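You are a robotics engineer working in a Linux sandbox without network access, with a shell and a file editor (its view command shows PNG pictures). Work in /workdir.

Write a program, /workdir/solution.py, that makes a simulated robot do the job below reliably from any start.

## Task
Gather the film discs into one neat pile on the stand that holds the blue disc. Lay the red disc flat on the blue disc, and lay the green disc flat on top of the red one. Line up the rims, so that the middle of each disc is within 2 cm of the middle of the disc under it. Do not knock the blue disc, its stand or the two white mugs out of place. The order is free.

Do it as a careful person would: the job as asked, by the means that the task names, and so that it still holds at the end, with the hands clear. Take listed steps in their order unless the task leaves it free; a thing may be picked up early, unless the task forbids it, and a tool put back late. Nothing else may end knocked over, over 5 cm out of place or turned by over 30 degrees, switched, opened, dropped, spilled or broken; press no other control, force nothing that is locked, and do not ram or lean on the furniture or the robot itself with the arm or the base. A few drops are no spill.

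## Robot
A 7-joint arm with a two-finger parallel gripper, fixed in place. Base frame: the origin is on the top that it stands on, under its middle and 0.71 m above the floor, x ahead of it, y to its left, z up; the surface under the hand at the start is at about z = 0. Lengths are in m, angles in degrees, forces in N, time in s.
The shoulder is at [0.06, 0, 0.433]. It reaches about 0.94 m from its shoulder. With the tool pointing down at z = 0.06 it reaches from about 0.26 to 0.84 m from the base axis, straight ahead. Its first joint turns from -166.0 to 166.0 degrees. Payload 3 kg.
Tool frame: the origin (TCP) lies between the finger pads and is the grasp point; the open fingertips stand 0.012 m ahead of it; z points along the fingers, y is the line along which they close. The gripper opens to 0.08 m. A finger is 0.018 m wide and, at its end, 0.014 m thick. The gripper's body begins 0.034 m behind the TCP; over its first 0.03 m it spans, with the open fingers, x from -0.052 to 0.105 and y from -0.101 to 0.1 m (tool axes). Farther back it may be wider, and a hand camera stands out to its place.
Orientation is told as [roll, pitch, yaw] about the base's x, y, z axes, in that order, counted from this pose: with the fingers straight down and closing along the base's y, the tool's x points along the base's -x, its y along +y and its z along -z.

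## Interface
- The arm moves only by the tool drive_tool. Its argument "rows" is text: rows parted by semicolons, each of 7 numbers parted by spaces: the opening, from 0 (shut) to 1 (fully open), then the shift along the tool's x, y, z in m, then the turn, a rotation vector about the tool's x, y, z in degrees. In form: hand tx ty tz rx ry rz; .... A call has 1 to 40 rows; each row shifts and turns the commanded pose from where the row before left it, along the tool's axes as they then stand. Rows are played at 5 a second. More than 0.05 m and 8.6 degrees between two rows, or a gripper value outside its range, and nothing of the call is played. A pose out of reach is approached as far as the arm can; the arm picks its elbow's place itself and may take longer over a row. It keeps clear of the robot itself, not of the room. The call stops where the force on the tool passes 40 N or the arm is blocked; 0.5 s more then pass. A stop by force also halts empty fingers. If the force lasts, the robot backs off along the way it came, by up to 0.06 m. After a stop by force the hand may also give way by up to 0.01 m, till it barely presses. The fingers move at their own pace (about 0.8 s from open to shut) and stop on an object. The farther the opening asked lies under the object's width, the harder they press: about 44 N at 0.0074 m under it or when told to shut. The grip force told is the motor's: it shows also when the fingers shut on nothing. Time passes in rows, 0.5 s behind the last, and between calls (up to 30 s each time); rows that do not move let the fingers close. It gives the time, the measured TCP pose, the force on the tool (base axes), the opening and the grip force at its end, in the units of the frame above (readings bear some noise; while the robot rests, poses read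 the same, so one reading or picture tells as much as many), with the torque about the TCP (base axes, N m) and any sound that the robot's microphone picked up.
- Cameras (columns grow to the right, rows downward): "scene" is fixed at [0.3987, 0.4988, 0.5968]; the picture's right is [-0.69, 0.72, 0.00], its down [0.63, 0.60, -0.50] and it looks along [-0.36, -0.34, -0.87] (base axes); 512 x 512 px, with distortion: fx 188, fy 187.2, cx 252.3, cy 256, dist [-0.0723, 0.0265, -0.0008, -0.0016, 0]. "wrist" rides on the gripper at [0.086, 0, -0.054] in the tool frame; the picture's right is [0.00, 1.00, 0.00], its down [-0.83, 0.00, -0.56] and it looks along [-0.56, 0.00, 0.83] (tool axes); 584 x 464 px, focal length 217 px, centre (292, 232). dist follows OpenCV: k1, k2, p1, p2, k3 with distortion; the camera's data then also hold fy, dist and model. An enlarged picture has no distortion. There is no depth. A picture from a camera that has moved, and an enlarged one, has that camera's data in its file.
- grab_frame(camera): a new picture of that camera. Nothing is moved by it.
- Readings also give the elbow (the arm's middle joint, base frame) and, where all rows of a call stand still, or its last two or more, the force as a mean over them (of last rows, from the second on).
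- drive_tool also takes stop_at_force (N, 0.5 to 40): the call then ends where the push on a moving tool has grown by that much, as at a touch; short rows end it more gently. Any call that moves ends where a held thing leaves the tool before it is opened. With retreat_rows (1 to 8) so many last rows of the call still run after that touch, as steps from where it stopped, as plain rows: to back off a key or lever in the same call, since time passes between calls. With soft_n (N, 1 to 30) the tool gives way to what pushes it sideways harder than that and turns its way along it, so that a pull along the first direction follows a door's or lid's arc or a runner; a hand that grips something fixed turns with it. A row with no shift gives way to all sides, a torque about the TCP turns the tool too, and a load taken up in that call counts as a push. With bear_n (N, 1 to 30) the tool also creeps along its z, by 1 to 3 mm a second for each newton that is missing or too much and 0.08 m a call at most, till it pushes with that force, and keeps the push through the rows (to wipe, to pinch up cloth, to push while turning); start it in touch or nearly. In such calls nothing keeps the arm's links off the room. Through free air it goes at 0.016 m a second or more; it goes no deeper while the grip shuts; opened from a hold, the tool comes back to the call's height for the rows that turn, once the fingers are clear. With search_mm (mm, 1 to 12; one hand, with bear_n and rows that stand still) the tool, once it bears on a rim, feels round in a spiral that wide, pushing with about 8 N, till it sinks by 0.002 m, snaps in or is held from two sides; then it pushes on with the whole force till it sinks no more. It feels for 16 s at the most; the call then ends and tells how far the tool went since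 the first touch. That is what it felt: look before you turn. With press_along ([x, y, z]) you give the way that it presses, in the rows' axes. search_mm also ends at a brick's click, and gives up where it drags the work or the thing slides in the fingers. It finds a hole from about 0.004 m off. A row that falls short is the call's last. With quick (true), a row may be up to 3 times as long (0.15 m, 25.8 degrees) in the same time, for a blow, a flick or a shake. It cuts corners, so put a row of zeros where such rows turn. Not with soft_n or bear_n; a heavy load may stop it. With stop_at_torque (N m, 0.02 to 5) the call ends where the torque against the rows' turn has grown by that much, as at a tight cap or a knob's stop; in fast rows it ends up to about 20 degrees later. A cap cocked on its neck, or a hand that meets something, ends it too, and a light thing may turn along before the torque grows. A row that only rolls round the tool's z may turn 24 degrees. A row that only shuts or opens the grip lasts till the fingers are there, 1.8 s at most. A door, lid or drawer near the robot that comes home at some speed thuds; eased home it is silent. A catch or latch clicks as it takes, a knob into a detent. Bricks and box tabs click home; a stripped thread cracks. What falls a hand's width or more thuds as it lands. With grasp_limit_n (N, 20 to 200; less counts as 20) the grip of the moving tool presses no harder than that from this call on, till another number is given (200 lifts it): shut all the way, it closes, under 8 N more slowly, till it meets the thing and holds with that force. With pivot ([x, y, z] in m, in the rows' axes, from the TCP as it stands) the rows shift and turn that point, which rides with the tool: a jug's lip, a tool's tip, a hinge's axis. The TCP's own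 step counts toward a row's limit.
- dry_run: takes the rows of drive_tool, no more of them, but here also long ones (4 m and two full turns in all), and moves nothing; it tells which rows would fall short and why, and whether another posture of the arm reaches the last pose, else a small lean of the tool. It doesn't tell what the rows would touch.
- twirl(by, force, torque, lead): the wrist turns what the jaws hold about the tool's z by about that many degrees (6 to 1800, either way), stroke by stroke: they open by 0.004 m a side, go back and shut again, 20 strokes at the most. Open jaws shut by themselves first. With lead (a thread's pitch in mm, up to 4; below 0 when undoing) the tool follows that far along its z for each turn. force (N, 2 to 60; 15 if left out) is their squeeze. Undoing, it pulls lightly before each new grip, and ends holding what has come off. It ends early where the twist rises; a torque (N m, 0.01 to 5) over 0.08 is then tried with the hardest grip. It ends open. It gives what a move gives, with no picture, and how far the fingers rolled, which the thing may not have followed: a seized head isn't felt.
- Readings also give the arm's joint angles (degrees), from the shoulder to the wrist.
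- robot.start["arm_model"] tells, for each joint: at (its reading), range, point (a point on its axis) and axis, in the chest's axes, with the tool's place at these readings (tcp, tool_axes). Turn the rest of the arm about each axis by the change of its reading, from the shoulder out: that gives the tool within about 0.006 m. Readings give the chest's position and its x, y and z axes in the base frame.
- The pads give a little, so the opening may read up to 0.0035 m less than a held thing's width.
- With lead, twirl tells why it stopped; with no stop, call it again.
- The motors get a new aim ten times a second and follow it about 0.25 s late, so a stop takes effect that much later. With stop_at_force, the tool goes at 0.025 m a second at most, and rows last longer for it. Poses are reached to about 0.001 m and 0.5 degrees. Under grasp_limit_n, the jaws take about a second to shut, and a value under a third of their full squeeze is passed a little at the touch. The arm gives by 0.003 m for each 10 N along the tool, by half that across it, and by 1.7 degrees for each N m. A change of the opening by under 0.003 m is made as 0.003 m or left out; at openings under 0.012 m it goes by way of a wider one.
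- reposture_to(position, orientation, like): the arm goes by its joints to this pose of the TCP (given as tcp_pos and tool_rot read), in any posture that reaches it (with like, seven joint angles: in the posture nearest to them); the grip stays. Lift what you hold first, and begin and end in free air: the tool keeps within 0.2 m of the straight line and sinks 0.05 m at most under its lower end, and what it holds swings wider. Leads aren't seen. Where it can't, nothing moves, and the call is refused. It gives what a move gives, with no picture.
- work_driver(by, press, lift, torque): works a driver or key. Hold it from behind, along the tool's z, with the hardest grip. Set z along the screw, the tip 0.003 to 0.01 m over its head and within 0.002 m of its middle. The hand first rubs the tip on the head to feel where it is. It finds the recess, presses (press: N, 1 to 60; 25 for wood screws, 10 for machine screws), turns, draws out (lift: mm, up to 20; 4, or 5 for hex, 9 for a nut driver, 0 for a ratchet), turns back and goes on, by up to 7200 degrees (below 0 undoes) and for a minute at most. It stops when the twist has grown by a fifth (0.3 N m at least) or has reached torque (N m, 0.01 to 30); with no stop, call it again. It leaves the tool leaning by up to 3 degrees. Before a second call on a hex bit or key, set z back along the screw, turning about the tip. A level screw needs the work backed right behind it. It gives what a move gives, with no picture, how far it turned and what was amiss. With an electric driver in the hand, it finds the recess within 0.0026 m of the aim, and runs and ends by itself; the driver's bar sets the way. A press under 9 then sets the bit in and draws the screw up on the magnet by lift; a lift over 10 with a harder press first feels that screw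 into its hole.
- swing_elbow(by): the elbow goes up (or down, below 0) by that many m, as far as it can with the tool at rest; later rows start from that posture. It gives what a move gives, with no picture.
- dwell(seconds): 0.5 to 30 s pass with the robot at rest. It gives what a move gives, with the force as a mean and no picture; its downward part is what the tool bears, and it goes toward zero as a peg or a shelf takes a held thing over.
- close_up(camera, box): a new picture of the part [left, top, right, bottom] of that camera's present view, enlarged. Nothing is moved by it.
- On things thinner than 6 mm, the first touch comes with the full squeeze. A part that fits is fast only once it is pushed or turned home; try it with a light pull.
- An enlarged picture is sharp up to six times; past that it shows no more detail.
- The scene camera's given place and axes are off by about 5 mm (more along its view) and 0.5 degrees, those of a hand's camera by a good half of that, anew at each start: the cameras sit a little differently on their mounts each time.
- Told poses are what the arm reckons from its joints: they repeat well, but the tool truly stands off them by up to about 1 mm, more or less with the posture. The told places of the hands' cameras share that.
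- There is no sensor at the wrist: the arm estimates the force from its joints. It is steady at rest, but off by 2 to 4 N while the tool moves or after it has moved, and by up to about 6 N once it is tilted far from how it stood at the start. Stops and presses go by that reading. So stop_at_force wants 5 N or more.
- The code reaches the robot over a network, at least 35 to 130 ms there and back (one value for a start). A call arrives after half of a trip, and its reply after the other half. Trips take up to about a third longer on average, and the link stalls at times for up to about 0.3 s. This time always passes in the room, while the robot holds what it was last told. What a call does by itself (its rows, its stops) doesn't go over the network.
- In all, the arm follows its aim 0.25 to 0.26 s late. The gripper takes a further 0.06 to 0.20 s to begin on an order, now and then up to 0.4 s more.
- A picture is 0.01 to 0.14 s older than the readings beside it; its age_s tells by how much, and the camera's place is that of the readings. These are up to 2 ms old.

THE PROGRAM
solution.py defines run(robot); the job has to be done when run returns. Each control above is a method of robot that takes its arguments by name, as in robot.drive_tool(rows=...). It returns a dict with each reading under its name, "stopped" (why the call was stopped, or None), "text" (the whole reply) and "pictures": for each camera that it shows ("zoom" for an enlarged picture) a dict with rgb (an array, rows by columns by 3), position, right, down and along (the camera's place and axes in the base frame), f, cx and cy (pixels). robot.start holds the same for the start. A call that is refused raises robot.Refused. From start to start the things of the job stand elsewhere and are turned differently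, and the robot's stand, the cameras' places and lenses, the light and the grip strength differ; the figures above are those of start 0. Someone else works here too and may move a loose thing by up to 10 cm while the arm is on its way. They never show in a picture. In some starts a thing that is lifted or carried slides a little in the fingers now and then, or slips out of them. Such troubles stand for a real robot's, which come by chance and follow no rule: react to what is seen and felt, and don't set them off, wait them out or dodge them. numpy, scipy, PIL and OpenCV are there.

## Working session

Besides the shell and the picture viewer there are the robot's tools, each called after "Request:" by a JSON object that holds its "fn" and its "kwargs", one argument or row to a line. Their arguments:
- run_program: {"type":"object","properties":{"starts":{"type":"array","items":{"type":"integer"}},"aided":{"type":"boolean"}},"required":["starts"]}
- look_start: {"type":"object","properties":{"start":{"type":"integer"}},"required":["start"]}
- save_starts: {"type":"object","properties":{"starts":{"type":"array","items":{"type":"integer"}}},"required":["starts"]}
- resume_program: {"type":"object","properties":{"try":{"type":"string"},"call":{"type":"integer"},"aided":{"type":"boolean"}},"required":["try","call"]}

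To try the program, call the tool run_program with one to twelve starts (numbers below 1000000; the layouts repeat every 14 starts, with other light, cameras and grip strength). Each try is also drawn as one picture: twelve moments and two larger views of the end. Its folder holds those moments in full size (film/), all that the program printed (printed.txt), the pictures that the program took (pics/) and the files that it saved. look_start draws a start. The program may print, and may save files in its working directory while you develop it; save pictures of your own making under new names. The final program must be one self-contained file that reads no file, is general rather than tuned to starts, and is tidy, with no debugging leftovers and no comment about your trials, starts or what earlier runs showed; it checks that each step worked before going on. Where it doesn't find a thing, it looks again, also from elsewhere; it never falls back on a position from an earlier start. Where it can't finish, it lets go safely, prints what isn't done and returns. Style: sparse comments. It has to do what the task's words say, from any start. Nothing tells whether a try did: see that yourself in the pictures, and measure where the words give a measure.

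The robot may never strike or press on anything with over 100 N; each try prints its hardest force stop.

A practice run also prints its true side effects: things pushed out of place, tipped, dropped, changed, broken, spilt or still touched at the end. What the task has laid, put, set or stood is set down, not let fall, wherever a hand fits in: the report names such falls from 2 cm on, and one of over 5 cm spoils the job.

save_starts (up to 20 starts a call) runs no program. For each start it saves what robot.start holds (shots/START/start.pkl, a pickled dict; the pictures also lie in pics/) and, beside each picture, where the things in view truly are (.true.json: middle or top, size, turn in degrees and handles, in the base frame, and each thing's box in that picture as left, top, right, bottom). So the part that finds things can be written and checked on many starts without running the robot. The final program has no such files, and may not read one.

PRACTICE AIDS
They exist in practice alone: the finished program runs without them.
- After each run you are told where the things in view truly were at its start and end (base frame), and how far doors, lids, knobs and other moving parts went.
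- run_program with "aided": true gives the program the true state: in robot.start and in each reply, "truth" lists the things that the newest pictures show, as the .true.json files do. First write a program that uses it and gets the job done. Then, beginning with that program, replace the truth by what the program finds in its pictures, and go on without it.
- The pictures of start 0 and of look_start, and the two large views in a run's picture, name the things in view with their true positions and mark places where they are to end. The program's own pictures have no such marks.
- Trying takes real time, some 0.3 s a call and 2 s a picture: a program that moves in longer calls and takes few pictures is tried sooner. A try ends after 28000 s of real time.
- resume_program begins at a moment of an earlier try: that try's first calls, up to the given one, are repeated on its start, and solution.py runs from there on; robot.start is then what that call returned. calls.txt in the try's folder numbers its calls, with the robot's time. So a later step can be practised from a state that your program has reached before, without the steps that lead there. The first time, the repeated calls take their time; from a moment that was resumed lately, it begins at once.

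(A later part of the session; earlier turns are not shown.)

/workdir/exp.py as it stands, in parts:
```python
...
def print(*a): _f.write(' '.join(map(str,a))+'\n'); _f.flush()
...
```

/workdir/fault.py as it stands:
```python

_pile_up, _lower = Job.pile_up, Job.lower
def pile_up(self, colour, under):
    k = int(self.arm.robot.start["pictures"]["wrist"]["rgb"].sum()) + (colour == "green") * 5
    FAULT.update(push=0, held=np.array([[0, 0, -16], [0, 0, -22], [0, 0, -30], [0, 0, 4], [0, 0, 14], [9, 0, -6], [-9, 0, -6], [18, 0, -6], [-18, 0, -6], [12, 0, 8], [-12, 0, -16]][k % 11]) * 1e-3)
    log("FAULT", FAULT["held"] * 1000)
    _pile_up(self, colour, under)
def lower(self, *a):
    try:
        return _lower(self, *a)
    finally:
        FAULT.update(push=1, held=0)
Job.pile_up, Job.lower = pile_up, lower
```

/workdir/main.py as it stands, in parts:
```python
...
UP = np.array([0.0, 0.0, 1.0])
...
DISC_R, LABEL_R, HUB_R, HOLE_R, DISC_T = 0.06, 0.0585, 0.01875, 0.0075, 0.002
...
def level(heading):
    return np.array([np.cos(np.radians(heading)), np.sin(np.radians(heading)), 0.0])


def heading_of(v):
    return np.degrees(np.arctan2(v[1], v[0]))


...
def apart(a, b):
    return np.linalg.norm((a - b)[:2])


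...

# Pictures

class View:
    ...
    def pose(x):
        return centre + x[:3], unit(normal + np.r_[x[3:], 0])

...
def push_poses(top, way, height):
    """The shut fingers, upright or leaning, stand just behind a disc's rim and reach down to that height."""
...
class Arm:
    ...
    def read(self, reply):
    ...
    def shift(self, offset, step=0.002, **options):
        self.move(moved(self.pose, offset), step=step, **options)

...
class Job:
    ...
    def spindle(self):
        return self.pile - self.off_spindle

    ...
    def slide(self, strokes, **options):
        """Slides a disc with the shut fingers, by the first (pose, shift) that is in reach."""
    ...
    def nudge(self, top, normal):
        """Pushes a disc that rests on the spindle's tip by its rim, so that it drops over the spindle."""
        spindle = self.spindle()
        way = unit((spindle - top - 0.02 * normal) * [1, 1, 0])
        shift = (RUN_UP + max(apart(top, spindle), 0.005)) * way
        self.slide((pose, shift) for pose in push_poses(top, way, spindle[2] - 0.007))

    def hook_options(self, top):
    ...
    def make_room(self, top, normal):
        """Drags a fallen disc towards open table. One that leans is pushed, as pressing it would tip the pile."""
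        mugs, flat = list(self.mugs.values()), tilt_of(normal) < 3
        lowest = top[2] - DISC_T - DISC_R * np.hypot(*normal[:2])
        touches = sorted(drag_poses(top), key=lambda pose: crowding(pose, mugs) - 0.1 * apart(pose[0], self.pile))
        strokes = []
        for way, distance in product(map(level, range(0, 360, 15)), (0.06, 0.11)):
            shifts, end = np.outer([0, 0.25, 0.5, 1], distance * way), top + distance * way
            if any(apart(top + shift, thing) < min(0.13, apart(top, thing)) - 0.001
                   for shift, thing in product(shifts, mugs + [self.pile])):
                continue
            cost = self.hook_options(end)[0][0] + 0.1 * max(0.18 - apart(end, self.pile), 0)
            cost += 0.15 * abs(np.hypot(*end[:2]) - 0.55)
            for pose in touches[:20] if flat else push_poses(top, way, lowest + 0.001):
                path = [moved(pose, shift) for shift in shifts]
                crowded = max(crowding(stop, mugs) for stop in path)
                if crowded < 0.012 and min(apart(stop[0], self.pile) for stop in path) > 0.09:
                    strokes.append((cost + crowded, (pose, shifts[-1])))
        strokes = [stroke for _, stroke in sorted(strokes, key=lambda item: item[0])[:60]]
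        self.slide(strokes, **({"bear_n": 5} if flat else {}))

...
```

```bash
cd /workdir && for s in 2 4 7 9 13 21; do echo "== $s"; grep -E "^inspect|TROUBLE|FAULT|nudge|hook|!!|joints|short" runs/043_start$s/log.txt | sed -E 's/ +/ /g; s/^!!.*(stopped in[^;]*|out of reach.{0,90}|heard[^|]*).*/!! \1/' | cut -c1-110 | uniq | tr '\n' ';' | cut -c1-1900; echo; done
```

```text
== 2
FAULT [-12. 0. -16.];inspect red height 70.0 tilt 0.0 apart 380.5 red 8.0; short -35.4 lateral -25.5 tilt 10.9; short -35.3 lateral -25.6 tilt 10.9; joints [36.8, 30.8, 28.1, 104.4, -18.0, 49.1, -33.9];inspect red height 2.6 tilt 10.8 apart 43.0 red 46.5; nudge {} [561.3 591.4 31.1] lean 12 [-49.3 13.1 -0. ]; joints [33.5, 32.4, 22.5, 99.9, -15.6, 51.0, -35.6];inspect red height 2.3 tilt 11.1 apart 36.8 red 67.7; nudge {} [557. 600.6 31.1] lean 12 [-44.1 8.4 -0. ]; joints [32.3, 32.5, 23.9, 100.4, -16.8, 50.5, -34.6];inspect red height 1.2 tilt 11.1 apart 40.8 red 88.7; nudge {} [560.4 597.2 31.1] lean 12 [-47.8 10.2 -0. ]; joints [31.2, 32.9, 25.1, 100.0, -17.2, 51.2, -34.5];inspect red height -0.5 tilt 11.1 apart 46.7 red 110.3; nudge {} [566.2 596.2 31.1] lean 12 [-53.5 11. -0. ]; joints [30.9, 32.9, 25.6, 100.1, -17.4, 51.1, -34.0];inspect red height -7.8 tilt 17.3 apart 68.6 red 131.5; option 0.015 hook 1 -30;TROUBLE the disc has fallen where the hand can't get at it; joints [32.5, 33.3, 26.3, 99.8, -17.9, 51.1, -34.4];inspect red height -7.4 tilt 17.3 apart 68.3 red 136.1; option 0.014 hook 1 -30;TROUBLE the disc has fallen where the hand can't get at it; joints [31.6, 32.8, 25.6, 100.3, -17.8, 50.6, -34.7];inspect red height -7.3 tilt 17.4 apart 68.3 red 140.5; option 0.014 hook 1 -30;TROUBLE the disc has fallen where the hand can't get at it; joints [31.7, 32.7, 25.3, 100.4, -17.5,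 50.3, -34.4];inspect red height -7.3 tilt 17.4 apart 68.3 red 145.0; option 0.014 hook 1 -30;TROUBLE the disc has fallen where the hand can't get at it; joints [31.9, 32.7, 25.2, 100.6, -17.7, 50.3, -34.4];

== 4
FAULT [ 9. 0. -6.];inspect red height 69.9 tilt 0.1 apart 370.1 red 7.2; short 1.1 lateral 7.8 tilt 15.3; short 1.0 lateral 7.8 tilt 10.9; joints [31.3, 33.2, 26.6, 99.9, -18.6, 51.1, -33.5];inspect red height 9.1 tilt 10.1 apart 8.0 red 44.1; nudge {} [488.4 656.9 30.2] lean 12 [ 10.3 -12.2 -0. ]; joints [33.1, 33.5, 27.1, 99.7, -18.7, 51.3, -33.6];inspect red height 0.3 tilt 0.1 apart 1.5 red 65.7;FAULT [-12. 0. -16.];inspect green height 69.4 tilt 0.1 apart 299.5 green 69.0; short -19.7 lateral -14.3 tilt 9.2; joints [31.8, 32.4, 23.7, 100.4, -16.2, 50.8, -35.4];inspect green height 5.5 tilt 9.2 apart 23.3 green 107.6; nudge {} [647.9 563.2 32.7] lean 24 [-30.7 6. -0. ]; joints [26.5, 31.0, 21.4, 102.1, -13.9, 49.4, -36.4];inspect green height 7.4 tilt 9.5 apart 7.1 green 129.2; nudge {} [618.9 623.1 33. ] lean 34 [-12.6 -8.3 -0. ]; joints [28.4, 32.0, 23.4, 100.9, -16.0, 50.6, -34.8];inspect green height 7.8 tilt 9.5 apart 1.3 green 151.1; nudge {} [620.3 608. 33. ] lean 34 [-12. -5. -0.]; joints [26.4, 32.1, 24.7, 101.1, -16.9, 50.3, -34.3];inspect green height 1.0 tilt 0.2 apart 11.1 green 173.9;

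== 7
FAULT [12. 0. 8.];inspect red height 70.8 tilt 0.1 apart 281.1 red 6.4; short 12.4 lateral 10.7 tilt 18.4; short 12.6 lateral 10.9 tilt 13.7; joints [36.4, 36.1, 32.2, 97.5, -23.2, 53.2, -31.3];inspect red height 8.4 tilt 10.7 apart 17.3 red 41.7; nudge {} [385.1 699.2 30.1] lean 12 [ 22.4 -11.8 -0. ]; joints [36.8, 36.4, 32.3, 97.1, -23.2, 53.4, -30.9];inspect red height 0.7 tilt 0.0 apart 2.2 red 63.3;FAULT [0. 0. 4.];inspect green height 69.1 tilt 0.2 apart 298.2 green 65.8; short 8.8 lateral -0.8 tilt 17.0; short 8.9 lateral -0.8 tilt 11.9; joints [30.2, 38.0, 38.5, 97.8, -28.0, 53.9, -28.3];inspect green height 8.3 tilt 8.7 apart 10.2 green 100.4; nudge {} [382.2 653.4 29.9] lean 0 [18.2 0.3 -0. ]; joints [30.8, 37.9, 38.3, 97.8, -28.1, 53.6, -28.1];inspect green height 1.5 tilt 0.2 apart 2.2 green 121.5;

== 9
FAULT [0. 0. 4.];inspect red height 70.4 tilt 0.0 apart 461.8 red 7.0; short 9.4 lateral -0.5 tilt 17.9; short 9.1 lateral -0.5 tilt 12.1; joints [48.9, 29.7, 12.6, 102.1, -7.6, 49.3, -40.5];inspect red height 9.1 tilt 10.6 apart 10.1 red 44.2; nudge {} [382.7 567.3 29.9] lean 0 [17.5 4.5 -0. ]; joints [45.9, 30.5, 15.3, 101.4, -9.8, 49.6, -39.0];inspect red height 0.2 tilt 0.1 apart 1.9 red 66.1;FAULT [-18. 0. -6.];inspect green height 69.0 tilt 0.0 apart 300.2 green 68.8; joints [41.5, 28.5, 19.6, 105.5, -12.0, 48.2, -37.1];inspect green height 6.1 tilt 9.2 apart 21.5 green 107.0; nudge {} [527.4 497.9 31. ] lean 0 [-16.3 24.6 -0. ]; joints [33.6, 30.7, 16.9, 101.3, -11.2, 49.6, -37.8];inspect green height 0.5 tilt 0.1 apart 1.0 green 128.4;

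== 13
FAULT [18. 0. -6.];inspect red height 70.2 tilt 0.2 apart 346.7 red 6.5; short -0.5 lateral 16.7 tilt 14.5; joints [33.9, 24.9, 29.3, 113.6, -16.6, 46.0, -34.0];inspect red height 8.2 tilt 10.7 apart 17.1 red 43.2; nudge {} [399. 643.4 28.1] lean 0 [ 10.1 -23. -0. ]; joints [38.8, 33.8, 25.8, 98.8, -17.9, 51.2, -34.0];inspect red height 1.2 tilt 0.2 apart 2.7 red 64.3;FAULT [ 0. 0. -22.];inspect green height 68.7 tilt 0.2 apart 298.1 green 66.9; short -31.7 lateral -0.2 tilt 9.7; short -32.0 lateral -0.2 tilt 9.6; joints [27.4, 23.7, 34.3, 117.1, -18.9, 44.7, -32.4];inspect green height 2.6 tilt 9.0 apart 30.7 green 104.1; nudge {} [547.5 582.3 30. ] lean 0 [-36.3 -13.4 -0. ]; joints [27.9, 33.1, 27.0, 100.4, -18.4, 51.1, -33.7];inspect green height 7.8 tilt 8.8 apart 3.9 green 125.4; nudge {} [522.1 573.9 30. ] lean 0 [-12.2 -4.5 -0. ]; joints [26.3, 33.8, 29.2, 99.9, -20.2, 51.8, -32.4];inspect green height 0.9 tilt 0.3 apart 3.0 green 147.7;

== 21
FAULT [ 0. 0. -22.];inspect red height 70.4 tilt 0.1 apart 283.2 red 6.9; short -34.6 lateral -2.7 tilt 10.9; short -34.4 lateral -2.8 tilt 11.0; joints [56.1, 31.7, 8.2, 98.4, -5.3, 50.3, -41.8];inspect red height 3.5 tilt 10.7 apart 34.3 red 42.8;TROUBLE the disc has fallen where the hand can't get at it; joints [52.9, 30.9, 5.9, 99.5, -4.0, 49.9, -43.0];inspect red height 3.5 tilt 10.6 apart 34.4 red 47.2;TROUBLE the disc has fallen where the hand can't get at it; joints [52.3, 30.6, 4.7, 99.9, -3.2, 49.8, -43.4];inspect red height 3.8 tilt 10.6 apart 34.1 red 51.7;TROUBLE the disc has fallen where the hand can't get at it; joints [52.8, 30.6, 4.1, 99.9, -2.9, 49.7, -43.4];inspect red height 3.8 tilt 10.6 apart 34.0 red 56.1;TROUBLE the disc has fallen where the hand can't get at it; joints [51.4, 30.5, 5.7, 100.4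, -3.9, 49.0, -42.9];
```

```bash
cd /workdir && python - <<'EOF'
s=open('main.py').read()
s=s.replace('''        self.slide((pose, shift) for pose in push_poses(top, way, spindle[2] - 0.007))
''','''        height = np.clip(lowest_edge(top, normal) - 0.003, spindle[2] - 0.015, spindle[2] - 0.007)
        self.slide((pose, shift) for pose in push_poses(top, way, height))
''')
s=s.replace('''        lowest = top[2] - DISC_T - DISC_R * np.hypot(*normal[:2])
''','')
s=s.replace("push_poses(top, way, lowest + 0.001)","push_poses(top, way, lowest_edge(top, normal) + 0.001)")
s=s.replace('''# Pictures
''','''def lowest_edge(top, normal):
    return top[2] - DISC_T - DISC_R * np.hypot(*normal[:2])


# Pictures
''',1)
open('main.py','w').write(s)
EOF
cat main.py fault.py > solution.py && python -c "import ast;ast.parse(open('solution.py').read())"
```

```text
(no output)
```

Request:
{"fn": "run_program", "kwargs": {
  "starts": [2,4,13],
  "aided": true
}}

```text
start 2: the program ran to its end; ended at 128 s after 123 calls; force stops 0; side effects: none; picture: runs/044_start2/film.png
truly, at the start (base frame, m): film disc middle [0.06, 0.626, 0.096], turned -45.0 degrees; film disc middle [0.438, 0.622, 0.023], turned -45.0 degrees; film disc middle [0.516, 0.332, 0.096], turned -45.0 degrees; mug middle [0.073, 0.638, 0.048], turned 45.0 degrees
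truly, at the end (base frame, m): film disc middle [0.44, 0.624, 0.024], turned -65.0 degrees; film disc middle [0.437, 0.623, 0.023], turned -47.0 degrees; film disc middle [0.437, 0.622, 0.026], turned -15.0 degrees; first disc stand middle [0.438, 0.622, 0.017], turned -45.0 degrees; mug middle [0.529, 0.345, 0.048], turned 45.0 degrees; mug middle [0.073, 0.638, 0.048], turned 45.0 degrees
The red and the green disc lie flat on the blue one.

start 4: the program ran to its end; ended at 217 s after 176 calls; force stops 0; side effects: none; picture: runs/044_start4/film.png
truly, at the start (base frame, m): film disc middle [0.175, 0.6, 0.096], turned -45.0 degrees; film disc middle [0.544, 0.587, 0.023], turned -45.0 degrees; film disc middle [0.622, 0.297, 0.096], turned -45.0 degrees; mug middle [0.635, 0.31, 0.048], turned 45.0 degrees
truly, at the end (base frame, m): film disc middle [0.538, 0.588, 0.024], turned -56.0 degrees; film disc middle [0.538, 0.588, 0.026], turned -3.0 degrees; first disc stand middle [0.539, 0.588, 0.017], turned -45.0 degrees; mug middle [0.635, 0.31, 0.048], turned 45.0 degrees; mug middle [0.188, 0.613, 0.048], turned 45.0 degrees
The red and the green disc lie flat on the blue one.

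start 13: the program ran to its end; ended at 126 s after 123 calls; force stops 0; side effects: none; picture: runs/044_start13/film.png
truly, at the start (base frame, m): film disc middle [0.092, 0.587, 0.096], turned -45.0 degrees; film disc middle [0.438, 0.552, 0.023], turned -45.0 degrees; film disc middle [0.516, 0.262, 0.096], turned -45.0 degrees; mug middle [0.104, 0.6, 0.048], turned 45.0 degrees
truly, at the end (base frame, m): film disc middle [0.435, 0.55, 0.024], turned -67.0 degrees; film disc middle [0.436, 0.55, 0.023], turned -46.0 degrees; film disc middle [0.436, 0.55, 0.026], turned -10.0 degrees; first disc stand middle [0.436, 0.551, 0.017], turned -45.0 degrees; mug middle [0.529, 0.275, 0.048], turned 45.0 degrees; mug middle [0.104, 0.6, 0.048], turned 45.0 degrees
The red and the green disc lie flat on the blue one.
```

```bash
cd /workdir && cp main.py main_v5.py && cp main.py solution.py
```

```text
(no output)
```

Request:
{"fn": "run_program", "kwargs": {
  "starts": [100,101,102,103,104,105,106,107,108,109,110,111]
}}

```text
start 100: the program ran to its end; ended at 78 s after 106 calls; force stops 0; side effects: none; picture: runs/045_start100/film.png
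truly, at the start (base frame, m): film disc middle [0.06, 0.626, 0.096], turned -45.0 degrees; film disc middle [0.438, 0.622, 0.023], turned -45.0 degrees; film disc middle [0.516, 0.332, 0.096], turned -45.0 degrees; mug middle [0.529, 0.345, 0.048], turned 45.0 degrees; first disc stand middle [0.438, 0.622, 0.017], turned -45.0 degrees; mug middle [0.073, 0.638, 0.048], turned 45.0 degrees
truly, at the end (base frame, m): film disc middle [0.44, 0.623, 0.024], turned -65.0 degrees; film disc middle [0.439, 0.622, 0.023], turned -45.0 degrees; film disc middle [0.439, 0.624, 0.026], turned -14.0 degrees; first disc stand middle [0.438, 0.622, 0.017], turned -45.0 degrees; mug middle [0.529, 0.345, 0.048], turned 45.0 degrees; mug middle [0.073, 0.638, 0.048], turned 45.0 degrees
The red and the green disc lie flat on the blue one.

start 101: the program ran to its end; ended at 294 s after 205 calls; force stops 0; side effects: none; picture: runs/045_start101/film.png
truly, at the start (base frame, m): film disc middle [0.206, 0.643, 0.096], turned -45.0 degrees; film disc middle [0.438, 0.622, 0.023], turned -45.0 degrees; film disc middle [0.516, 0.332, 0.096], turned -45.0 degrees
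truly, at the end (base frame, m): film disc middle [0.443, 0.627, 0.024], turned -45.0 degrees; film disc middle [0.445, 0.627, 0.023], turned -45.0 degrees; film disc middle [0.444, 0.628, 0.026], turned -8.0 degrees; first disc stand middle [0.443, 0.627, 0.017], turned -45.0 degrees; mug middle [0.218, 0.655, 0.048], turned 45.0 degrees; mug middle [0.529, 0.345, 0.048], turned 45.0 degrees
The red and the green disc lie flat on the blue one.

start 102: the program ran to its end; ended at 82 s after 105 calls; force stops 0; side effects: none; picture: runs/045_start102/film.png
truly, at the start (base frame, m): film disc middle [0.175, 0.6, 0.096], turned -45.0 degrees; film disc middle [0.544, 0.587, 0.023], turned -45.0 degrees; film disc middle [0.622, 0.297, 0.096], turned -45.0 degrees; mug middle [0.188, 0.612, 0.048], turned 45.0 degrees
truly, at the end (base frame, m): film disc middle [0.546, 0.588, 0.024], turned -56.0 degrees; film disc middle [0.546, 0.588, 0.023], turned -45.0 degrees; film disc middle [0.546, 0.588, 0.026], turned -2.0 degrees; first disc stand middle [0.544, 0.587, 0.017], turned -45.0 degrees; mug middle [0.635, 0.31, 0.048], turned 45.0 degrees; mug middle [0.188, 0.612, 0.048], turned 45.0 degrees
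The red and the green disc lie flat on the blue one.

start 103: the program ran to its end; ended at 83 s after 105 calls; force stops 0; side effects: none; picture: runs/045_start103/film.png
truly, at the start (base frame, m): film disc middle [0.061, 0.485, 0.096], turned -45.0 degrees; film disc middle [0.474, 0.516, 0.023], turned -45.0 degrees; film disc middle [0.551, 0.226, 0.096], turned -45.0 degrees; mug middle [0.073, 0.498, 0.048], turned 45.0 degrees
truly, at the end (base frame, m): film disc middle [0.473, 0.517, 0.024], turned -64.0 degrees; film disc middle [0.474, 0.516, 0.023], turned -45.0 degrees; film disc middle [0.474, 0.517, 0.026], turned -7.0 degrees; first disc stand middle [0.474, 0.516, 0.017], turned -45.0 degrees; mug middle [0.564, 0.239, 0.048], turned 45.0 degrees; mug middle [0.073, 0.498, 0.048], turned 45.0 degrees
The red and the green disc lie flat on the blue one.

start 104: the program ran to its end; ended at 80 s after 106 calls; force stops 0; side effects: none; picture: runs/045_start104/film.png
truly, at the start (base frame, m): film disc middle [0.269, 0.579, 0.096], turned -45.0 degrees; film disc middle [0.509, 0.552, 0.023], turned -45.0 degrees; film disc middle [0.587, 0.262, 0.096], turned -45.0 degrees; mug middle [0.599, 0.275, 0.048], turned 45.0 degrees
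truly, at the end (base frame, m): film disc middle [0.509, 0.552, 0.024], turned -45.0 degrees; film disc middle [0.51, 0.552, 0.023], turned -45.0 degrees; film disc middle [0.51, 0.552, 0.026], turned 2.0 degrees; first disc stand middle [0.509, 0.552, 0.017], turned -45.0 degrees; mug middle [0.282, 0.592, 0.048], turned 45.0 degrees; mug middle [0.599, 0.275, 0.048], turned 45.0 degrees
The red and the green disc lie flat on the blue one.

start 105: the program ran to its end; ended at 79 s after 106 calls; force stops 0; side effects: none; picture: runs/045_start105/film.png
truly, at the start (base frame, m): film disc middle [0.224, 0.79, 0.096], turned -45.0 degrees; film disc middle [0.473, 0.658, 0.023], turned -45.0 degrees; film disc middle [0.551, 0.368, 0.096], turned -45.0 degrees; mug middle [0.564, 0.381, 0.048], turned 45.0 degrees
truly, at the end (base frame, m): film disc middle [0.474, 0.658, 0.024], turned -67.0 degrees; film disc middle [0.474, 0.658, 0.023], turned -45.0 degrees; film disc middle [0.474, 0.658, 0.026], turned -27.0 degrees; first disc stand middle [0.473, 0.658, 0.017], turned -45.0 degrees; mug middle [0.564, 0.381, 0.048], turned 45.0 degrees; mug middle [0.236, 0.803, 0.048], turned 45.0 degrees
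The red and the green disc lie flat on the blue one.

start 106: the program ran to its end; ended at 78 s after 107 calls; force stops 0; side effects: none; picture: runs/045_start106/film.png
truly, at the start (base frame, m): film disc middle [0.246, 0.602, 0.096], turned -45.0 degrees; film disc middle [0.474, 0.587, 0.023], turned -45.0 degrees; film disc middle [0.552, 0.297, 0.096], turned -45.0 degrees; mug middle [0.564, 0.31, 0.048], turned 45.0 degrees; first disc stand middle [0.474, 0.587, 0.017], turned -45.0 degrees; mug middle [0.259, 0.615, 0.048], turned 45.0 degrees
truly, at the end (base frame, m): film disc middle [0.474, 0.587, 0.024], turned -45.0 degrees; film disc middle [0.475, 0.588, 0.023], turned -45.0 degrees; film disc middle [0.474, 0.587, 0.026], turned -2.0 degrees; first disc stand middle [0.474, 0.587, 0.017], turned -45.0 degrees; mug middle [0.259, 0.615, 0.048], turned 45.0 degrees; mug middle [0.564, 0.31, 0.048], turned 45.0 degrees
The red and the green disc lie flat on the blue one.

start 107: the program ran to its end; ended at 112 s after 117 calls; force stops 0; side effects: none; picture: runs/045_start107/film.png
truly, at the start (base frame, m): film disc middle [0.058, 0.79, 0.096], turned -45.0 degrees; film disc middle [0.474, 0.587, 0.023], turned -45.0 degrees; film disc middle [0.551, 0.297, 0.096], turned -45.0 degrees; mug middle [0.071, 0.803, 0.048], turned 45.0 degrees
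truly, at the end (base frame, m): film disc middle [0.471, 0.585, 0.024], turned -78.0 degrees; film disc middle [0.472, 0.585, 0.023], turned -42.0 degrees; film disc middle [0.472, 0.585, 0.026], turned -19.0 degrees; first disc stand middle [0.473, 0.586, 0.017], turned -45.0 degrees; mug middle [0.564, 0.31, 0.048], turned 45.0 degrees
The red and the green disc lie flat on the blue one.

start 108: the program ran to its end; ended at 85 s after 105 calls; force stops 0; side effects: none; picture: runs/045_start108/film.png
truly, at the start (base frame, m): film disc middle [0.036, 0.812, 0.096], turned -45.0 degrees; film disc middle [0.474, 0.587, 0.023], turned -45.0 degrees; film disc middle [0.551, 0.297, 0.096], turned -45.0 degrees; mug middle [0.049, 0.824, 0.048], turned 45.0 degrees
truly, at the end (base frame, m): film disc middle [0.474, 0.587, 0.024], turned -82.0 degrees; film disc middle [0.474, 0.587, 0.023], turned -45.0 degrees; film disc middle [0.474, 0.587, 0.026], turned -22.0 degrees; first disc stand middle [0.474, 0.587, 0.017], turned -45.0 degrees; mug middle [0.564, 0.31, 0.048], turned 45.0 degrees
The red and the green disc lie flat on the blue one.

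start 109: the program ran to its end; ended at 83 s after 105 calls; force stops 0; side effects: none; picture: runs/045_start109/film.png
truly, at the start (base frame, m): film disc middle [0.155, 0.65, 0.096], turned -45.0 degrees; film disc middle [0.474, 0.587, 0.023], turned -45.0 degrees; film disc middle [0.551, 0.297, 0.096], turned -45.0 degrees; mug middle [0.167, 0.663, 0.048], turned 45.0 degrees
truly, at the end (base frame, m): film disc middle [0.474, 0.588, 0.024], turned -64.0 degrees; film disc middle [0.474, 0.587, 0.023], turned -45.0 degrees; film disc middle [0.474, 0.587, 0.026], turned -10.0 degrees; first disc stand middle [0.474, 0.587, 0.017], turned -45.0 degrees; mug middle [0.564, 0.31, 0.048], turned 45.0 degrees; mug middle [0.167, 0.663, 0.048], turned 45.0 degrees
The red and the green disc lie flat on the blue one.

start 110: the program ran to its end; ended at 79 s after 110 calls; force stops 0; side effects: none; picture: runs/045_start110/film.png
truly, at the start (base frame, m): film disc middle [0.123, 0.725, 0.096], turned -45.0 degrees; film disc middle [0.509, 0.552, 0.023], turned -45.0 degrees; film disc middle [0.587, 0.262, 0.096], turned -45.0 degrees; mug middle [0.136, 0.738, 0.048], turned 45.0 degrees; first disc stand middle [0.509, 0.552, 0.017], turned -45.0 degrees
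truly, at the end (base frame, m): film disc middle [0.509, 0.551, 0.024], turned -81.0 degrees; film disc middle [0.51, 0.55, 0.026], turned -21.0 degrees; first disc stand middle [0.509, 0.552, 0.017], turned -45.0 degrees; mug middle [0.6, 0.274, 0.048], turned 45.0 degrees
The red and the green disc lie flat on the blue one.

start 111: the program ran to its end; ended at 82 s after 105 calls; force stops 0; side effects: none; picture: runs/045_start111/film.png
truly, at the start (base frame, m): film disc middle [0.092, 0.587, 0.096], turned -45.0 degrees; film disc middle [0.438, 0.552, 0.023], turned -45.0 degrees; film disc middle [0.516, 0.262, 0.096], turned -45.0 degrees; mug middle [0.104, 0.6, 0.048], turned 45.0 degrees
truly, at the end (base frame, m): film disc middle [0.438, 0.551, 0.024], turned -67.0 degrees; film disc middle [0.439, 0.551, 0.026], turned -8.0 degrees; first disc stand middle [0.438, 0.552, 0.017], turned -45.0 degrees; mug middle [0.529, 0.275, 0.048], turned 45.0 degrees; mug middle [0.104, 0.6, 0.048], turned 45.0 degrees
The red and the green disc lie flat on the blue one.
```

```bash
cd /workdir && python sm.py 045 x | sed -E 's/ +/ /g' | cut -c1-700 | head -c 9000; grep -h "joints now" runs/045_*/log.txt | wc -l
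```

```text
045_start100 
 opt 0.004 -1 -45 -35 [] h [ 0.9 0.3 52.6] known 0.3 h [ 0.9 0.3 52.6] known 0.9 s5.1/0.2/16.0 s-0.9/0.7/10.8 => 0.7 0.1 0.9 
 opt 0.004 -1 -45 -35 [] h [ 1.1 0.5 53.4] known 1.1 h [ 1.1 0.4 53.4] known 1.1 s4.3/0.2/16.3 s-0.6/-0.2/11.3 => 0.9 0.1 0.9
045_start101 
 opt 0.007 -1 -45 -25 [] h [-1.6 -0.7 52.4] known 0.2 h [-1.4 -0.8 52.2] known -1.6 s5.9/-0.8/16.2 s0.7/-0.1/11.0 => 0.4 0.2 1.7 
 opt 0.007 -1 -45 -25 [] h [-1.2 -1. 52.7] known 0.1 h [-1.2 -0.5 52.7] known -1.2 s6.7/-1.4/15.9 s-0.6/-0.5/11.0 => 4.4 8.9 29.3 nudge {} [349.5 553.6 29.7] lean 0 [28.8 26.5 -0. ] => 7.4 9.4 3.6 nudge {} [367.2 572.5 30.6] lean 0 [10.1 8.9 -0. ] => 7.7 9.3 2.7 nudge {} [366. 575.2 30.6] lean 0 [10.1 8.2 -0. ] => 7.8 8.9 1.5 nudge {} [368.8 573.8 30.6] lean 0 [ 9.8 8.6 -0. ] => 7.8 8.9 0.8 nudge {} [369.2 574.5 30.6] lean 0 [ 9.8 8.5 -0. ] => 7.9 8.9 0.7 nudge {} [369.1 574.9 30.6] lean 0 [ 9.8 8.5 -0. ] => 8.0 8.7 0.4 nudge {} [370.2 574.9 30.6] lean 0 [ 9.8 8.6 -0. ] => 8.0 8.8 0.4 nudge {} [369.6 575.7 30.6] lean 0 [ 9.9 8.4 -0. ] => 7.8 8.9 0.9 nudge {} [370.6 575.4 30.6] lean 0 [ 9.8 8
045_start102 
 opt 0.007 -1 -45 -25 [] h [-1.4 -0.4 53.4] known 0.3 h [-1.4 -0.5 53.4] known -1.4 s5.8/-1.4/16.6 s0.2/-0.6/11.6 => 0.6 0.1 0.3 
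 opt 0.007 -1 -45 -25 [] h [-0.4 -0.7 52.4] known 0.7 h [-0.4 -0.6 52.4] known -0.4 s7.3/-2.0/16.7 s-1.5/0.0/11.2 => 0.9 0.1 1.9
045_start103 
 opt 0.007 -1 -45 -25 [] h [ 0.3 0.3 52.8] known 0.0 h [ 0.4 0. 52.7] known 0.3 s5.7/0.0/16.8 s-0.3/-0.2/11.3 => -0.0 0.0 0.4 
 opt 0.007 -1 -45 -35 [] h [-0.3 -0. 53.5] known -0.5 h [-0.2 -0. 53.5] known -0.3 s7.3/-0.3/17.5 s-0.5/0.6/11.7 => 0.2 0.1 1.2
045_start104 
 opt 0.008 -1 -45 -25 [] h [-0.6 0.6 53.6] known 0.0 h [-0.6 0.7 53.5] known -0.6 s5.2/0.1/17.1 s0.0/-0.2/12.1 => 0.2 0.0 0.6 
 opt 0.007 -1 -45 -25 [] h [ 0.1 0.5 52.6] known 0.3 h [ 0.1 0.4 52.6] known 0.1 s4.7/0.8/17.1 s-0.1/0.4/11.8 => 0.9 0.2 1.6
045_start105 
 opt 0.001 -1 -45 -45 [] h [-1.4 -1.5 51.8] known 0.7 h [-1.4 -1.2 51.9] known -1.4 s4.4/-1.4/16.4 s-0.7/-1.0/10.8 => -0.3 0.1 0.8 
 opt 0.001 -1 -45 -45 [] h [-1.8 -0.9 52.8] known -0.2 h [-1.8 -0.8 52.8] known -1.8 s4.6/-2.5/16.6 s-0.4/-0.4/11.7 => 0.4 0.1 0.2
045_start106 
 opt 0.007 -1 -45 -25 [] h [-0. -0.1 53. ] known 1.0 h [ 0.1 -0.3 53.1] known -0.0 s4.6/-1.3/15.9 s1.6/-2.1/11.5 => 0.6 0.1 0.2 
 opt 0.007 -1 -45 -25 [] h [-0.6 0.1 52.5] known -0.3 h [-0.5 -0.3 52.5] known -0.6 s4.3/-0.9/16.6 s0.8/-0.0/12.1 => 0.8 0.1 0.8
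045_start107 
 opt 0.001 -1 -45 -45 [] h [ 0.5 -0.1 53.1] known -0.7 h [ 0.5 -0. 53. ] known 0.5 s5.7/-2.2/16.7 s2.0/3.6/16.7 => 14.8 16.1 4.0 nudge {} [527.7 643.3 30.5] lean 12 [-8.8 -9.6 -0. ] => 0.7 0.1 3.5 
 opt 0.001 -1 -45 -45 [] h [ 0.1 -0.1 54.7] known -0.5 h [ 0.1 -0.1 54.7] known 0.1 s7.4/0.9/16.8 s-0.3/0.5/11.6 => 1.2 0.2 1.2
045_start108 
 opt 0.001 -1 -45 -45 [] h [-1.8 -0.2 56.9] known 0.4 h [-1.8 -0.3 56.9] known -1.8 s5.8/-1.6/16.6 s-0.2/0.1/11.2 => 0.4 0.1 0.1 
 opt 0.001 -1 -45 -45 [] h [-1.2 -0.3 52.7] known -0.2 h [-1.2 -0.4 52.7] known -1.2 s4.7/-2.0/16.6 s-0.4/-0.1/11.3 => 0.7 0.1 0.9
045_start109 
 opt 0.004 -1 -45 -35 [] h [-2. -1.9 53.7] known -0.9 h [-1.9 -1.4 53.6] known -2.0 s6.0/0.1/16.5 s-0.3/0.0/10.6 => 0.2 0.1 0.8 
 opt 0.004 -1 -45 -35 [] h [-1.6 -0.8 52.9] known -0.5 h [-1.1 -0.9 52.7] known -1.6 s5.8/0.1/16.3 s-0.7/0.1/10.9 => -0.3 0.1 1.8
045_start110 
 opt 0.001 -1 -45 -45 [] h [-2.4 -1.2 53.3] known 0.1 h [-2.1 -1.2 57.5] known -2.4 h [-2.1 -1.3 57.5] known -2.1 s6.4/-1.8/16.0 s0.1/-1.0/10.6 => 0.0 0.2 2.0 
 opt 0.001 -1 -45 -45 [] h [-1. -0.9 52.2] known 0.0 h [-1. -1. 52.3] known -1.0 s5.3/-3.1/16.2 s-1.0/-0.2/10.6 => 0.3 0.1 1.7
045_start111 
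 opt 0.004 -1 -45 -35 [] h [-0.4 -0.6 57.1] known 0.4 h [-0.1 -0.5 56.9] known -0.4 s5.9/0.2/16.7 s0.6/-0.9/11.3 => 0.3 0.0 1.1 
 opt 0.004 -1 -45 -35 [] h [-0.4 -1. 53.8] known 0.2 h [-0.3 -0.7 53.8] known -0.4 s7.3/-0.7/16.7 s0.0/0.2/11.2 => 0.8 0.1 1.5
0
```

View /workdir/runs/045_start101/film.png

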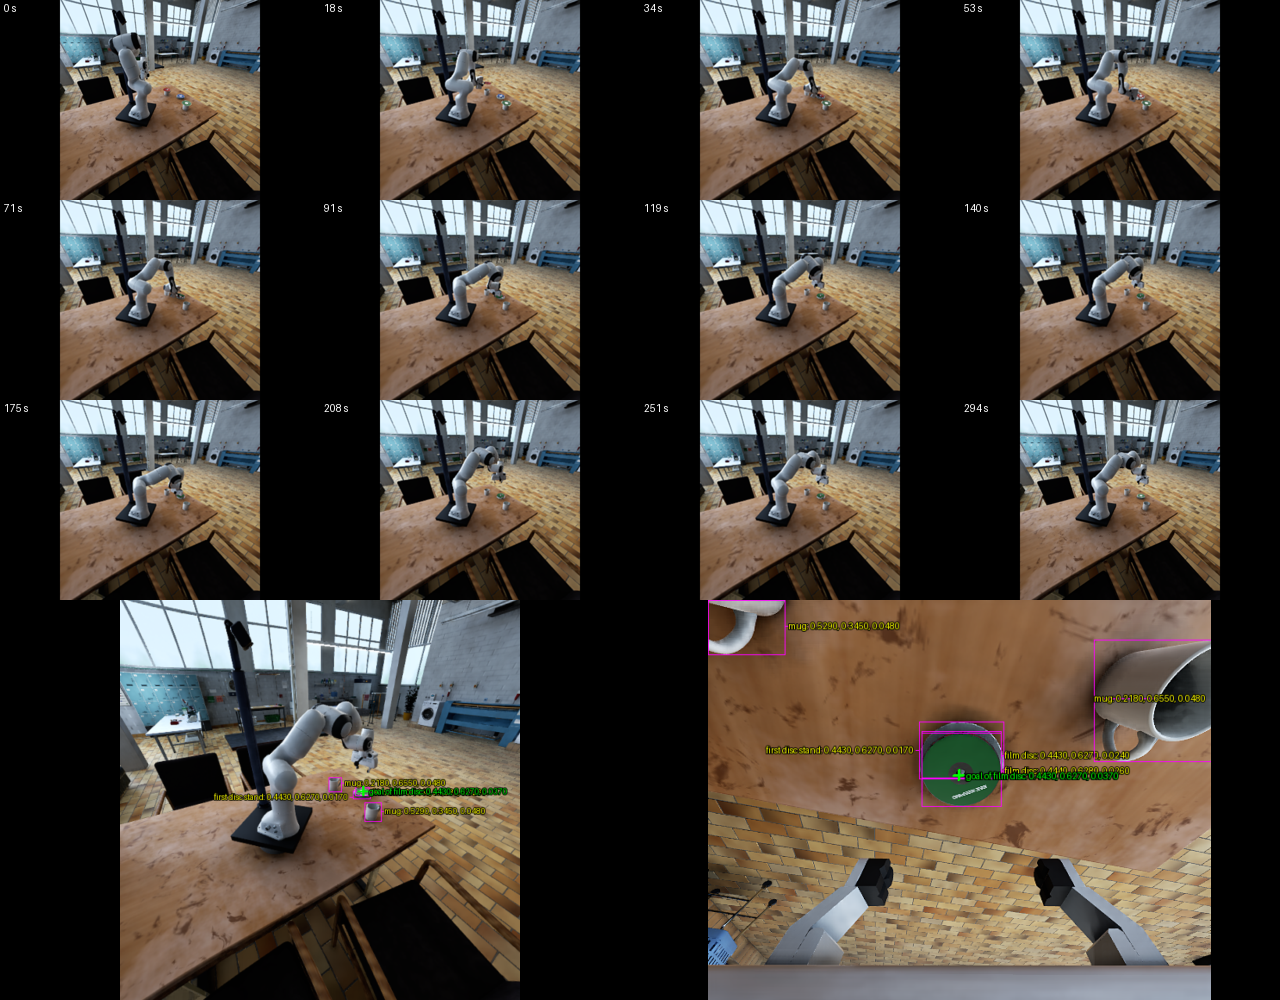

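```bash
cd /workdir && grep -n "" runs/045_start101/log.txt | sed -n '28,95p' | grep -v joints | sed -E 's/ +/ /g; s/mount.*//' | cut -c1-170; ls runs/045_start101/pics | grep zoom.png | tr '\n' ' '
```

```text
28:inspect green height 69.2 tilt 0.1 apart 299.9 green 47.4
29: option 0.007 -1 -45 -25 []
30: saw green wrist [516.7 332.1 96.7] tilt 0.1 (120, 19) 
31: saw green wrist [516.9 332.1 96.8] tilt 0.2 (120, 40) 
32: saw green wrist [517.1 332.2 97. ] tilt 0.2 (110, 39) 
33: saw red wrist [436.9 621.1 26. ] tilt 0.2 (120, 40) 
34: saw red wrist [437. 621.2 25.6] tilt 0.1 (114, 11) 
35: far 288 240 2.14
36: near 2 53 0.73
37: held [-1.2 -1. 52.7] known 0.1
38: far 293 240 2.13
39: near -4 53 0.79
40: held [-1.2 -0.5 52.7] known -1.2
41: saw green wrist [434.3 617.6 42.6] tilt 15.9 (120, 20) 
42: short 6.7 lateral -1.4 tilt 15.9
43: saw green wrist [438.8 621.6 37.4] tilt 11.0 (120, 12) 
44: short -0.6 lateral -0.5 tilt 11.0
45: saw green wrist [409.5 598.7 38.9] tilt 4.3 (93, 28) 
47: saw green wrist [415.6 601.1 31.9] tilt 8.9 (120, 40) 
48:inspect green height 4.4 tilt 8.9 apart 29.3 green 83.8
49: nudge {} [349.5 553.6 29.7] lean 0 [28.8 26.5 -0. ]
51: saw green wrist [434.4 618.6 35. ] tilt 9.4 (120, 40) 
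52:inspect green height 7.4 tilt 9.4 apart 3.6 green 104.8
53: nudge {} [367.2 572.5 30.6] lean 0 [10.1 8.9 -0. ]
55: saw green wrist [434.9 619.4 35.2] tilt 9.3 (120, 40) 
56:inspect green height 7.7 tilt 9.3 apart 2.7 green 126.0
57: nudge {} [366. 575.2 30.6] lean 0 [10.1 8.2 -0. ]
59: saw green wrist [436. 620. 35.3] tilt 8.9 (120, 40) 
60:inspect green height 7.8 tilt 8.9 apart 1.5 green 146.8
61: nudge {} [368.8 573.8 30.6] lean 0 [ 9.8 8.6 -0. ]
63: saw green wrist [436.5 620.5 35.3] tilt 8.9 (120, 40) 
64:inspect green height 7.8 tilt 8.9 apart 0.8 green 167.7
65: nudge {} [369.2 574.5 30.6] lean 0 [ 9.8 8.5 -0. ]
67: saw green wrist [436.6 620.6 35.4] tilt 8.9 (120, 40) 
68:inspect green height 7.9 tilt 8.9 apart 0.7 green 188.9
69: nudge {} [369.1 574.9 30.6] lean 0 [ 9.8 8.5 -0. ]
71: saw green wrist [437.3 621.2 35.5] tilt 8.7 (120, 40) 
72:inspect green height 8.0 tilt 8.7 apart 0.4 green 209.8
73: nudge {} [370.2 574.9 30.6] lean 0 [ 9.8 8.6 -0. ]
75: saw green wrist [437.3 621.2 35.5] tilt 8.8 (120, 40) 
76:inspect green height 8.0 tilt 8.8 apart 0.4 green 230.3
77: nudge {} [369.6 575.7 30.6] lean 0 [ 9.9 8.4 -0. ]
79: saw green wrist [437.8 621.6 35.3] tilt 8.9 (120, 40) 
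80:inspect green height 7.8 tilt 8.9 apart 0.9 green 251.4
81: nudge {} [370.6 575.4 30.6] lean 0 [ 9.8 8.6 -0. ]
83: saw green wrist [438.4 621.6 35.5] tilt 8.6 (120, 40) 
84:inspect green height 7.9 tilt 8.6 apart 1.5 green 272.5
85: nudge {} [379.5 568.1 30.6] lean 0 [ 8.7 9.6 -0. ]
87: saw green wrist [444.4 627.5 27.7] tilt 0.1 (120, 40) 
88:inspect green height 0.2 tilt 0.1 apart 9.7 green 293.4
002_zoom.png 004_zoom.png 006_zoom.png 009_zoom.png 013_zoom.png 017_zoom.png 021_zoom.png 025_zoom.png 031_zoom.png 035_zoom.png 037_zoom.png 038_zoom.png 041_zoom.png 042_zoom.png 049_zoom.png 053_zoom.png 059_zoom.png 064_zoom.png 068_zoom.png 072_zoom.png 076_zoom.png 080_zoom.png 086_zoom.png 089_zoom.png 091_zoom.png 092_zoom.png 096_zoom.png 097_zoom.png 103_zoom.png 108_zoom.png 114_zoom.png 119_zoom.png 132_zoom.png 145_zoom.png 157_zoom.png 169_zoom.png 181_zoom.png 193_zoom.png 204_zoom.png 216_zoom.png 227_zoom.png 238_zoom.png 
```

```bash
cd /workdir && python - <<'EOF'
from PIL import Image
ims=[Image.open(f'runs/045_start101/pics/{n}.png').convert('RGB') for n in ('108_zoom','114_zoom','119_zoom','132_zoom','227_zoom','238_zoom')]
W=Image.new('RGB',(467*3,371*2))
for i,im in enumerate(ims): W.paste(im.resize((467,371)),(467*(i%3),371*(i//3)))
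W.save('tmp.png')
EOF
ls runs/045_start101/pics | grep -E "^1[01][0-9]" | tr '\n' ' '; sed -n '88,108p' runs/045_start101/calls.txt | tr '\n' ';'
```

```text
102_wrist.json 102_wrist.png 103_zoom.json 103_zoom.png 107_wrist.json 107_wrist.png 108_zoom.json 108_zoom.png 113_wrist.json 113_wrist.png 114_zoom.json 114_zoom.png 118_wrist.json 118_wrist.png 119_zoom.json 119_zoom.png 88 67.2 s drive_tool;89 68.3 s drive_tool;90 69.7 s drive_tool;91 69.8 s grab_frame;92 69.9 s close_up;93 71.3 s drive_tool;94 72.5 s drive_tool;95 72.6 s grab_frame;96 72.7 s close_up;97 73.7 s drive_tool;98 75.3 s drive_tool;99 78.1 s drive_tool;100 78.1 s grab_frame;101 78.2 s close_up;102 81.9 s drive_tool;103 83.8 s drive_tool;104 83.9 s grab_frame;105 84.0 s close_up;106 84.2 s dry_run;107 90.8 s drive_tool;108 92.3 s drive_tool;
```

View /workdir/tmp.png

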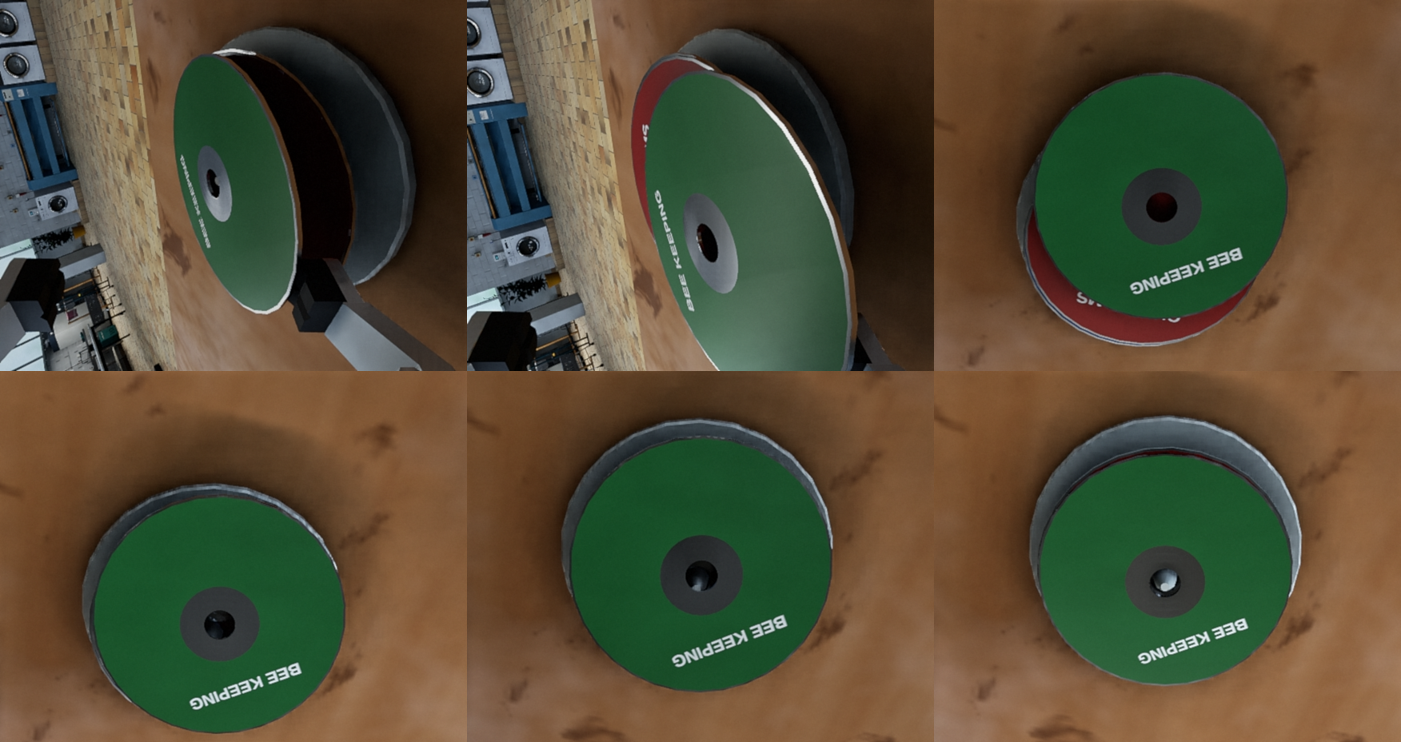

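```bash
cd /workdir && cat > exp_tail.py <<'EOF'

def run(robot):
    arm = Arm(robot)
    heading = heading_of(arm.pose[1][:, 2]); ahead, left = level(heading), level(heading + 90)
    def probe(tag):
        ts = robot.grab_frame(camera="wrist")["truth"]
        st = [np.array(t["centre"]) for t in ts if "stand" in t["name"]]
        st = st[0] if st else np.array([0.438, 0.622, 0.017])
        ds = sorted([(np.array(t["centre"]), t["tilt"]) for t in ts if t["name"] == "film disc" and apart(np.array(t["centre"]), st) < 0.06], key=lambda d: -d[0][2])
        tip = arm.pose[0] + 0.012 * arm.pose[1][:, 2] - 0.04 * np.sign(arm.pose[1][2, 1]) * arm.pose[1][:, 1]
        print(tag, "tip %.1f %.1f |" % ((tip - st) @ ahead * 1000, tip[2] * 1000), *["%.1f %.1f z%.1f t%.0f |" % ((c - st) @ ahead * 1000, (c - st) @ left * 1000, c[2] * 1000, t) for c, t in ds[:2]], "st", st[:2] * 1000)
    probe("start")
    EXPERIMENT(arm, ahead, probe)

def EXPERIMENT(arm, ahead, probe):
    drop = arm.pose[0][2] - 0.024 - 0.0485
    print("drop", drop)
    arm.shift(-0.003 * UP); probe("down3")
    for k in range(4):
        arm.shift(-(drop - 0.003) / 4 * (UP + 0.5 * ahead)); probe("diag")
    for k in range(4):
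        arm.shift(-0.005 * ahead); probe("out")
EOF
cat main.py exp_tail.py > solution.py
```

```text
(no output)
```

Request:
{"fn": "resume_program", "kwargs": {
  "try": "045_start101",
  "call": 94,
  "aided": true
}}

```text
start 101: the program ran to its end; ended at 83 s after 19 calls; force stops 0; side effects: none; picture: runs/046_start101/film.png
truly, at the start (base frame, m): film disc middle [0.206, 0.643, 0.096], turned -45.0 degrees; film disc middle [0.438, 0.622, 0.023], turned -45.0 degrees; film disc middle [0.516, 0.332, 0.096], turned -45.0 degrees
truly, at the end (base frame, m): film disc middle [0.437, 0.621, 0.024], turned -45.0 degrees; film disc middle [0.44, 0.623, 0.023], turned -45.0 degrees; film disc middle [0.437, 0.621, 0.026], turned -9.0 degrees; first disc stand middle [0.439, 0.622, 0.017], turned -45.0 degrees; mug middle [0.218, 0.655, 0.048], turned 45.0 degrees; mug middle [0.529, 0.345, 0.048], turned 45.0 degrees
start tip -52.7 43.2 | 0.0 0.0 z37.0 t11 | -1.4 -0.3 z24.0 t0 | st [438. 622.]
drop 0.011500000000000003
down3 tip -52.6 40.9 | 0.0 0.0 z35.0 t10 | -1.4 -0.3 z24.0 t0 | st [438. 622.]
diag tip -53.8 38.1 | 0.0 0.0 z34.0 t8 | -1.4 -0.3 z24.0 t0 | st [438. 622.]
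diag tip -54.5 36.3 | -3.9 -2.2 z38.0 t4 | -2.2 0.3 z27.0 t4 | st [438. 622.]
diag tip -55.9 34.0 | -4.7 -1.7 z41.0 t2 | -3.6 -0.0 z30.0 t10 | st [438. 622.]
diag tip -56.9 31.5 | -4.7 -1.7 z40.0 t3 | -4.4 0.5 z31.0 t10 | st [438. 622.]
out tip -62.5 32.3 | -2.2 0.3 z26.0 t0 | -2.2 0.3 z24.0 t0 | st [439. 622.]
out tip -67.0 31.9 | -2.2 0.3 z26.0 t0 | -2.2 0.3 z24.0 t0 | st [439. 622.]
out tip -73.6 31.6 | -2.2 0.3 z26.0 t0 | -2.2 0.3 z24.0 t0 | st [439. 622.]
out tip -77.2 32.2 | -2.2 0.3 z26.0 t0 | -2.2 0.3 z24.0 t0 | st [439. 622.]
```

```bash
cd /workdir && python - <<'EOF'
s=open('exp_tail.py').read()
s=s[:s.index('def EXPERIMENT')]+'''def EXPERIMENT(arm, ahead, probe):
    pile = np.array([0.437, 0.6212, 0.0256])
    def tip():
        t = arm.pose[0] + 0.012 * arm.pose[1][:, 2] - 0.04 * np.sign(arm.pose[1][2, 1]) * arm.pose[1][:, 1] - pile
        return t @ ahead, t[2]
    x, z = tip()
    arm.shift(-(z - 0.0135) * UP); probe("down")
    x, z = tip()
    for k in range(3):
        arm.shift(-(x + 0.056) / 3 * ahead - 0.0005 * UP); probe("back")
    drop = arm.pose[0][2] - 0.024 - 0.0485
    for k in range(3):
        arm.shift(-drop / 3 * (UP + 0.55 * ahead)); probe("diag")
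    for k in range(2):
        arm.shift(-0.005 * ahead); probe("out")
'''
open('exp_tail.py','w').write(s)
EOF
cat main.py exp_tail.py > solution.py
```

```text
(no output)
```

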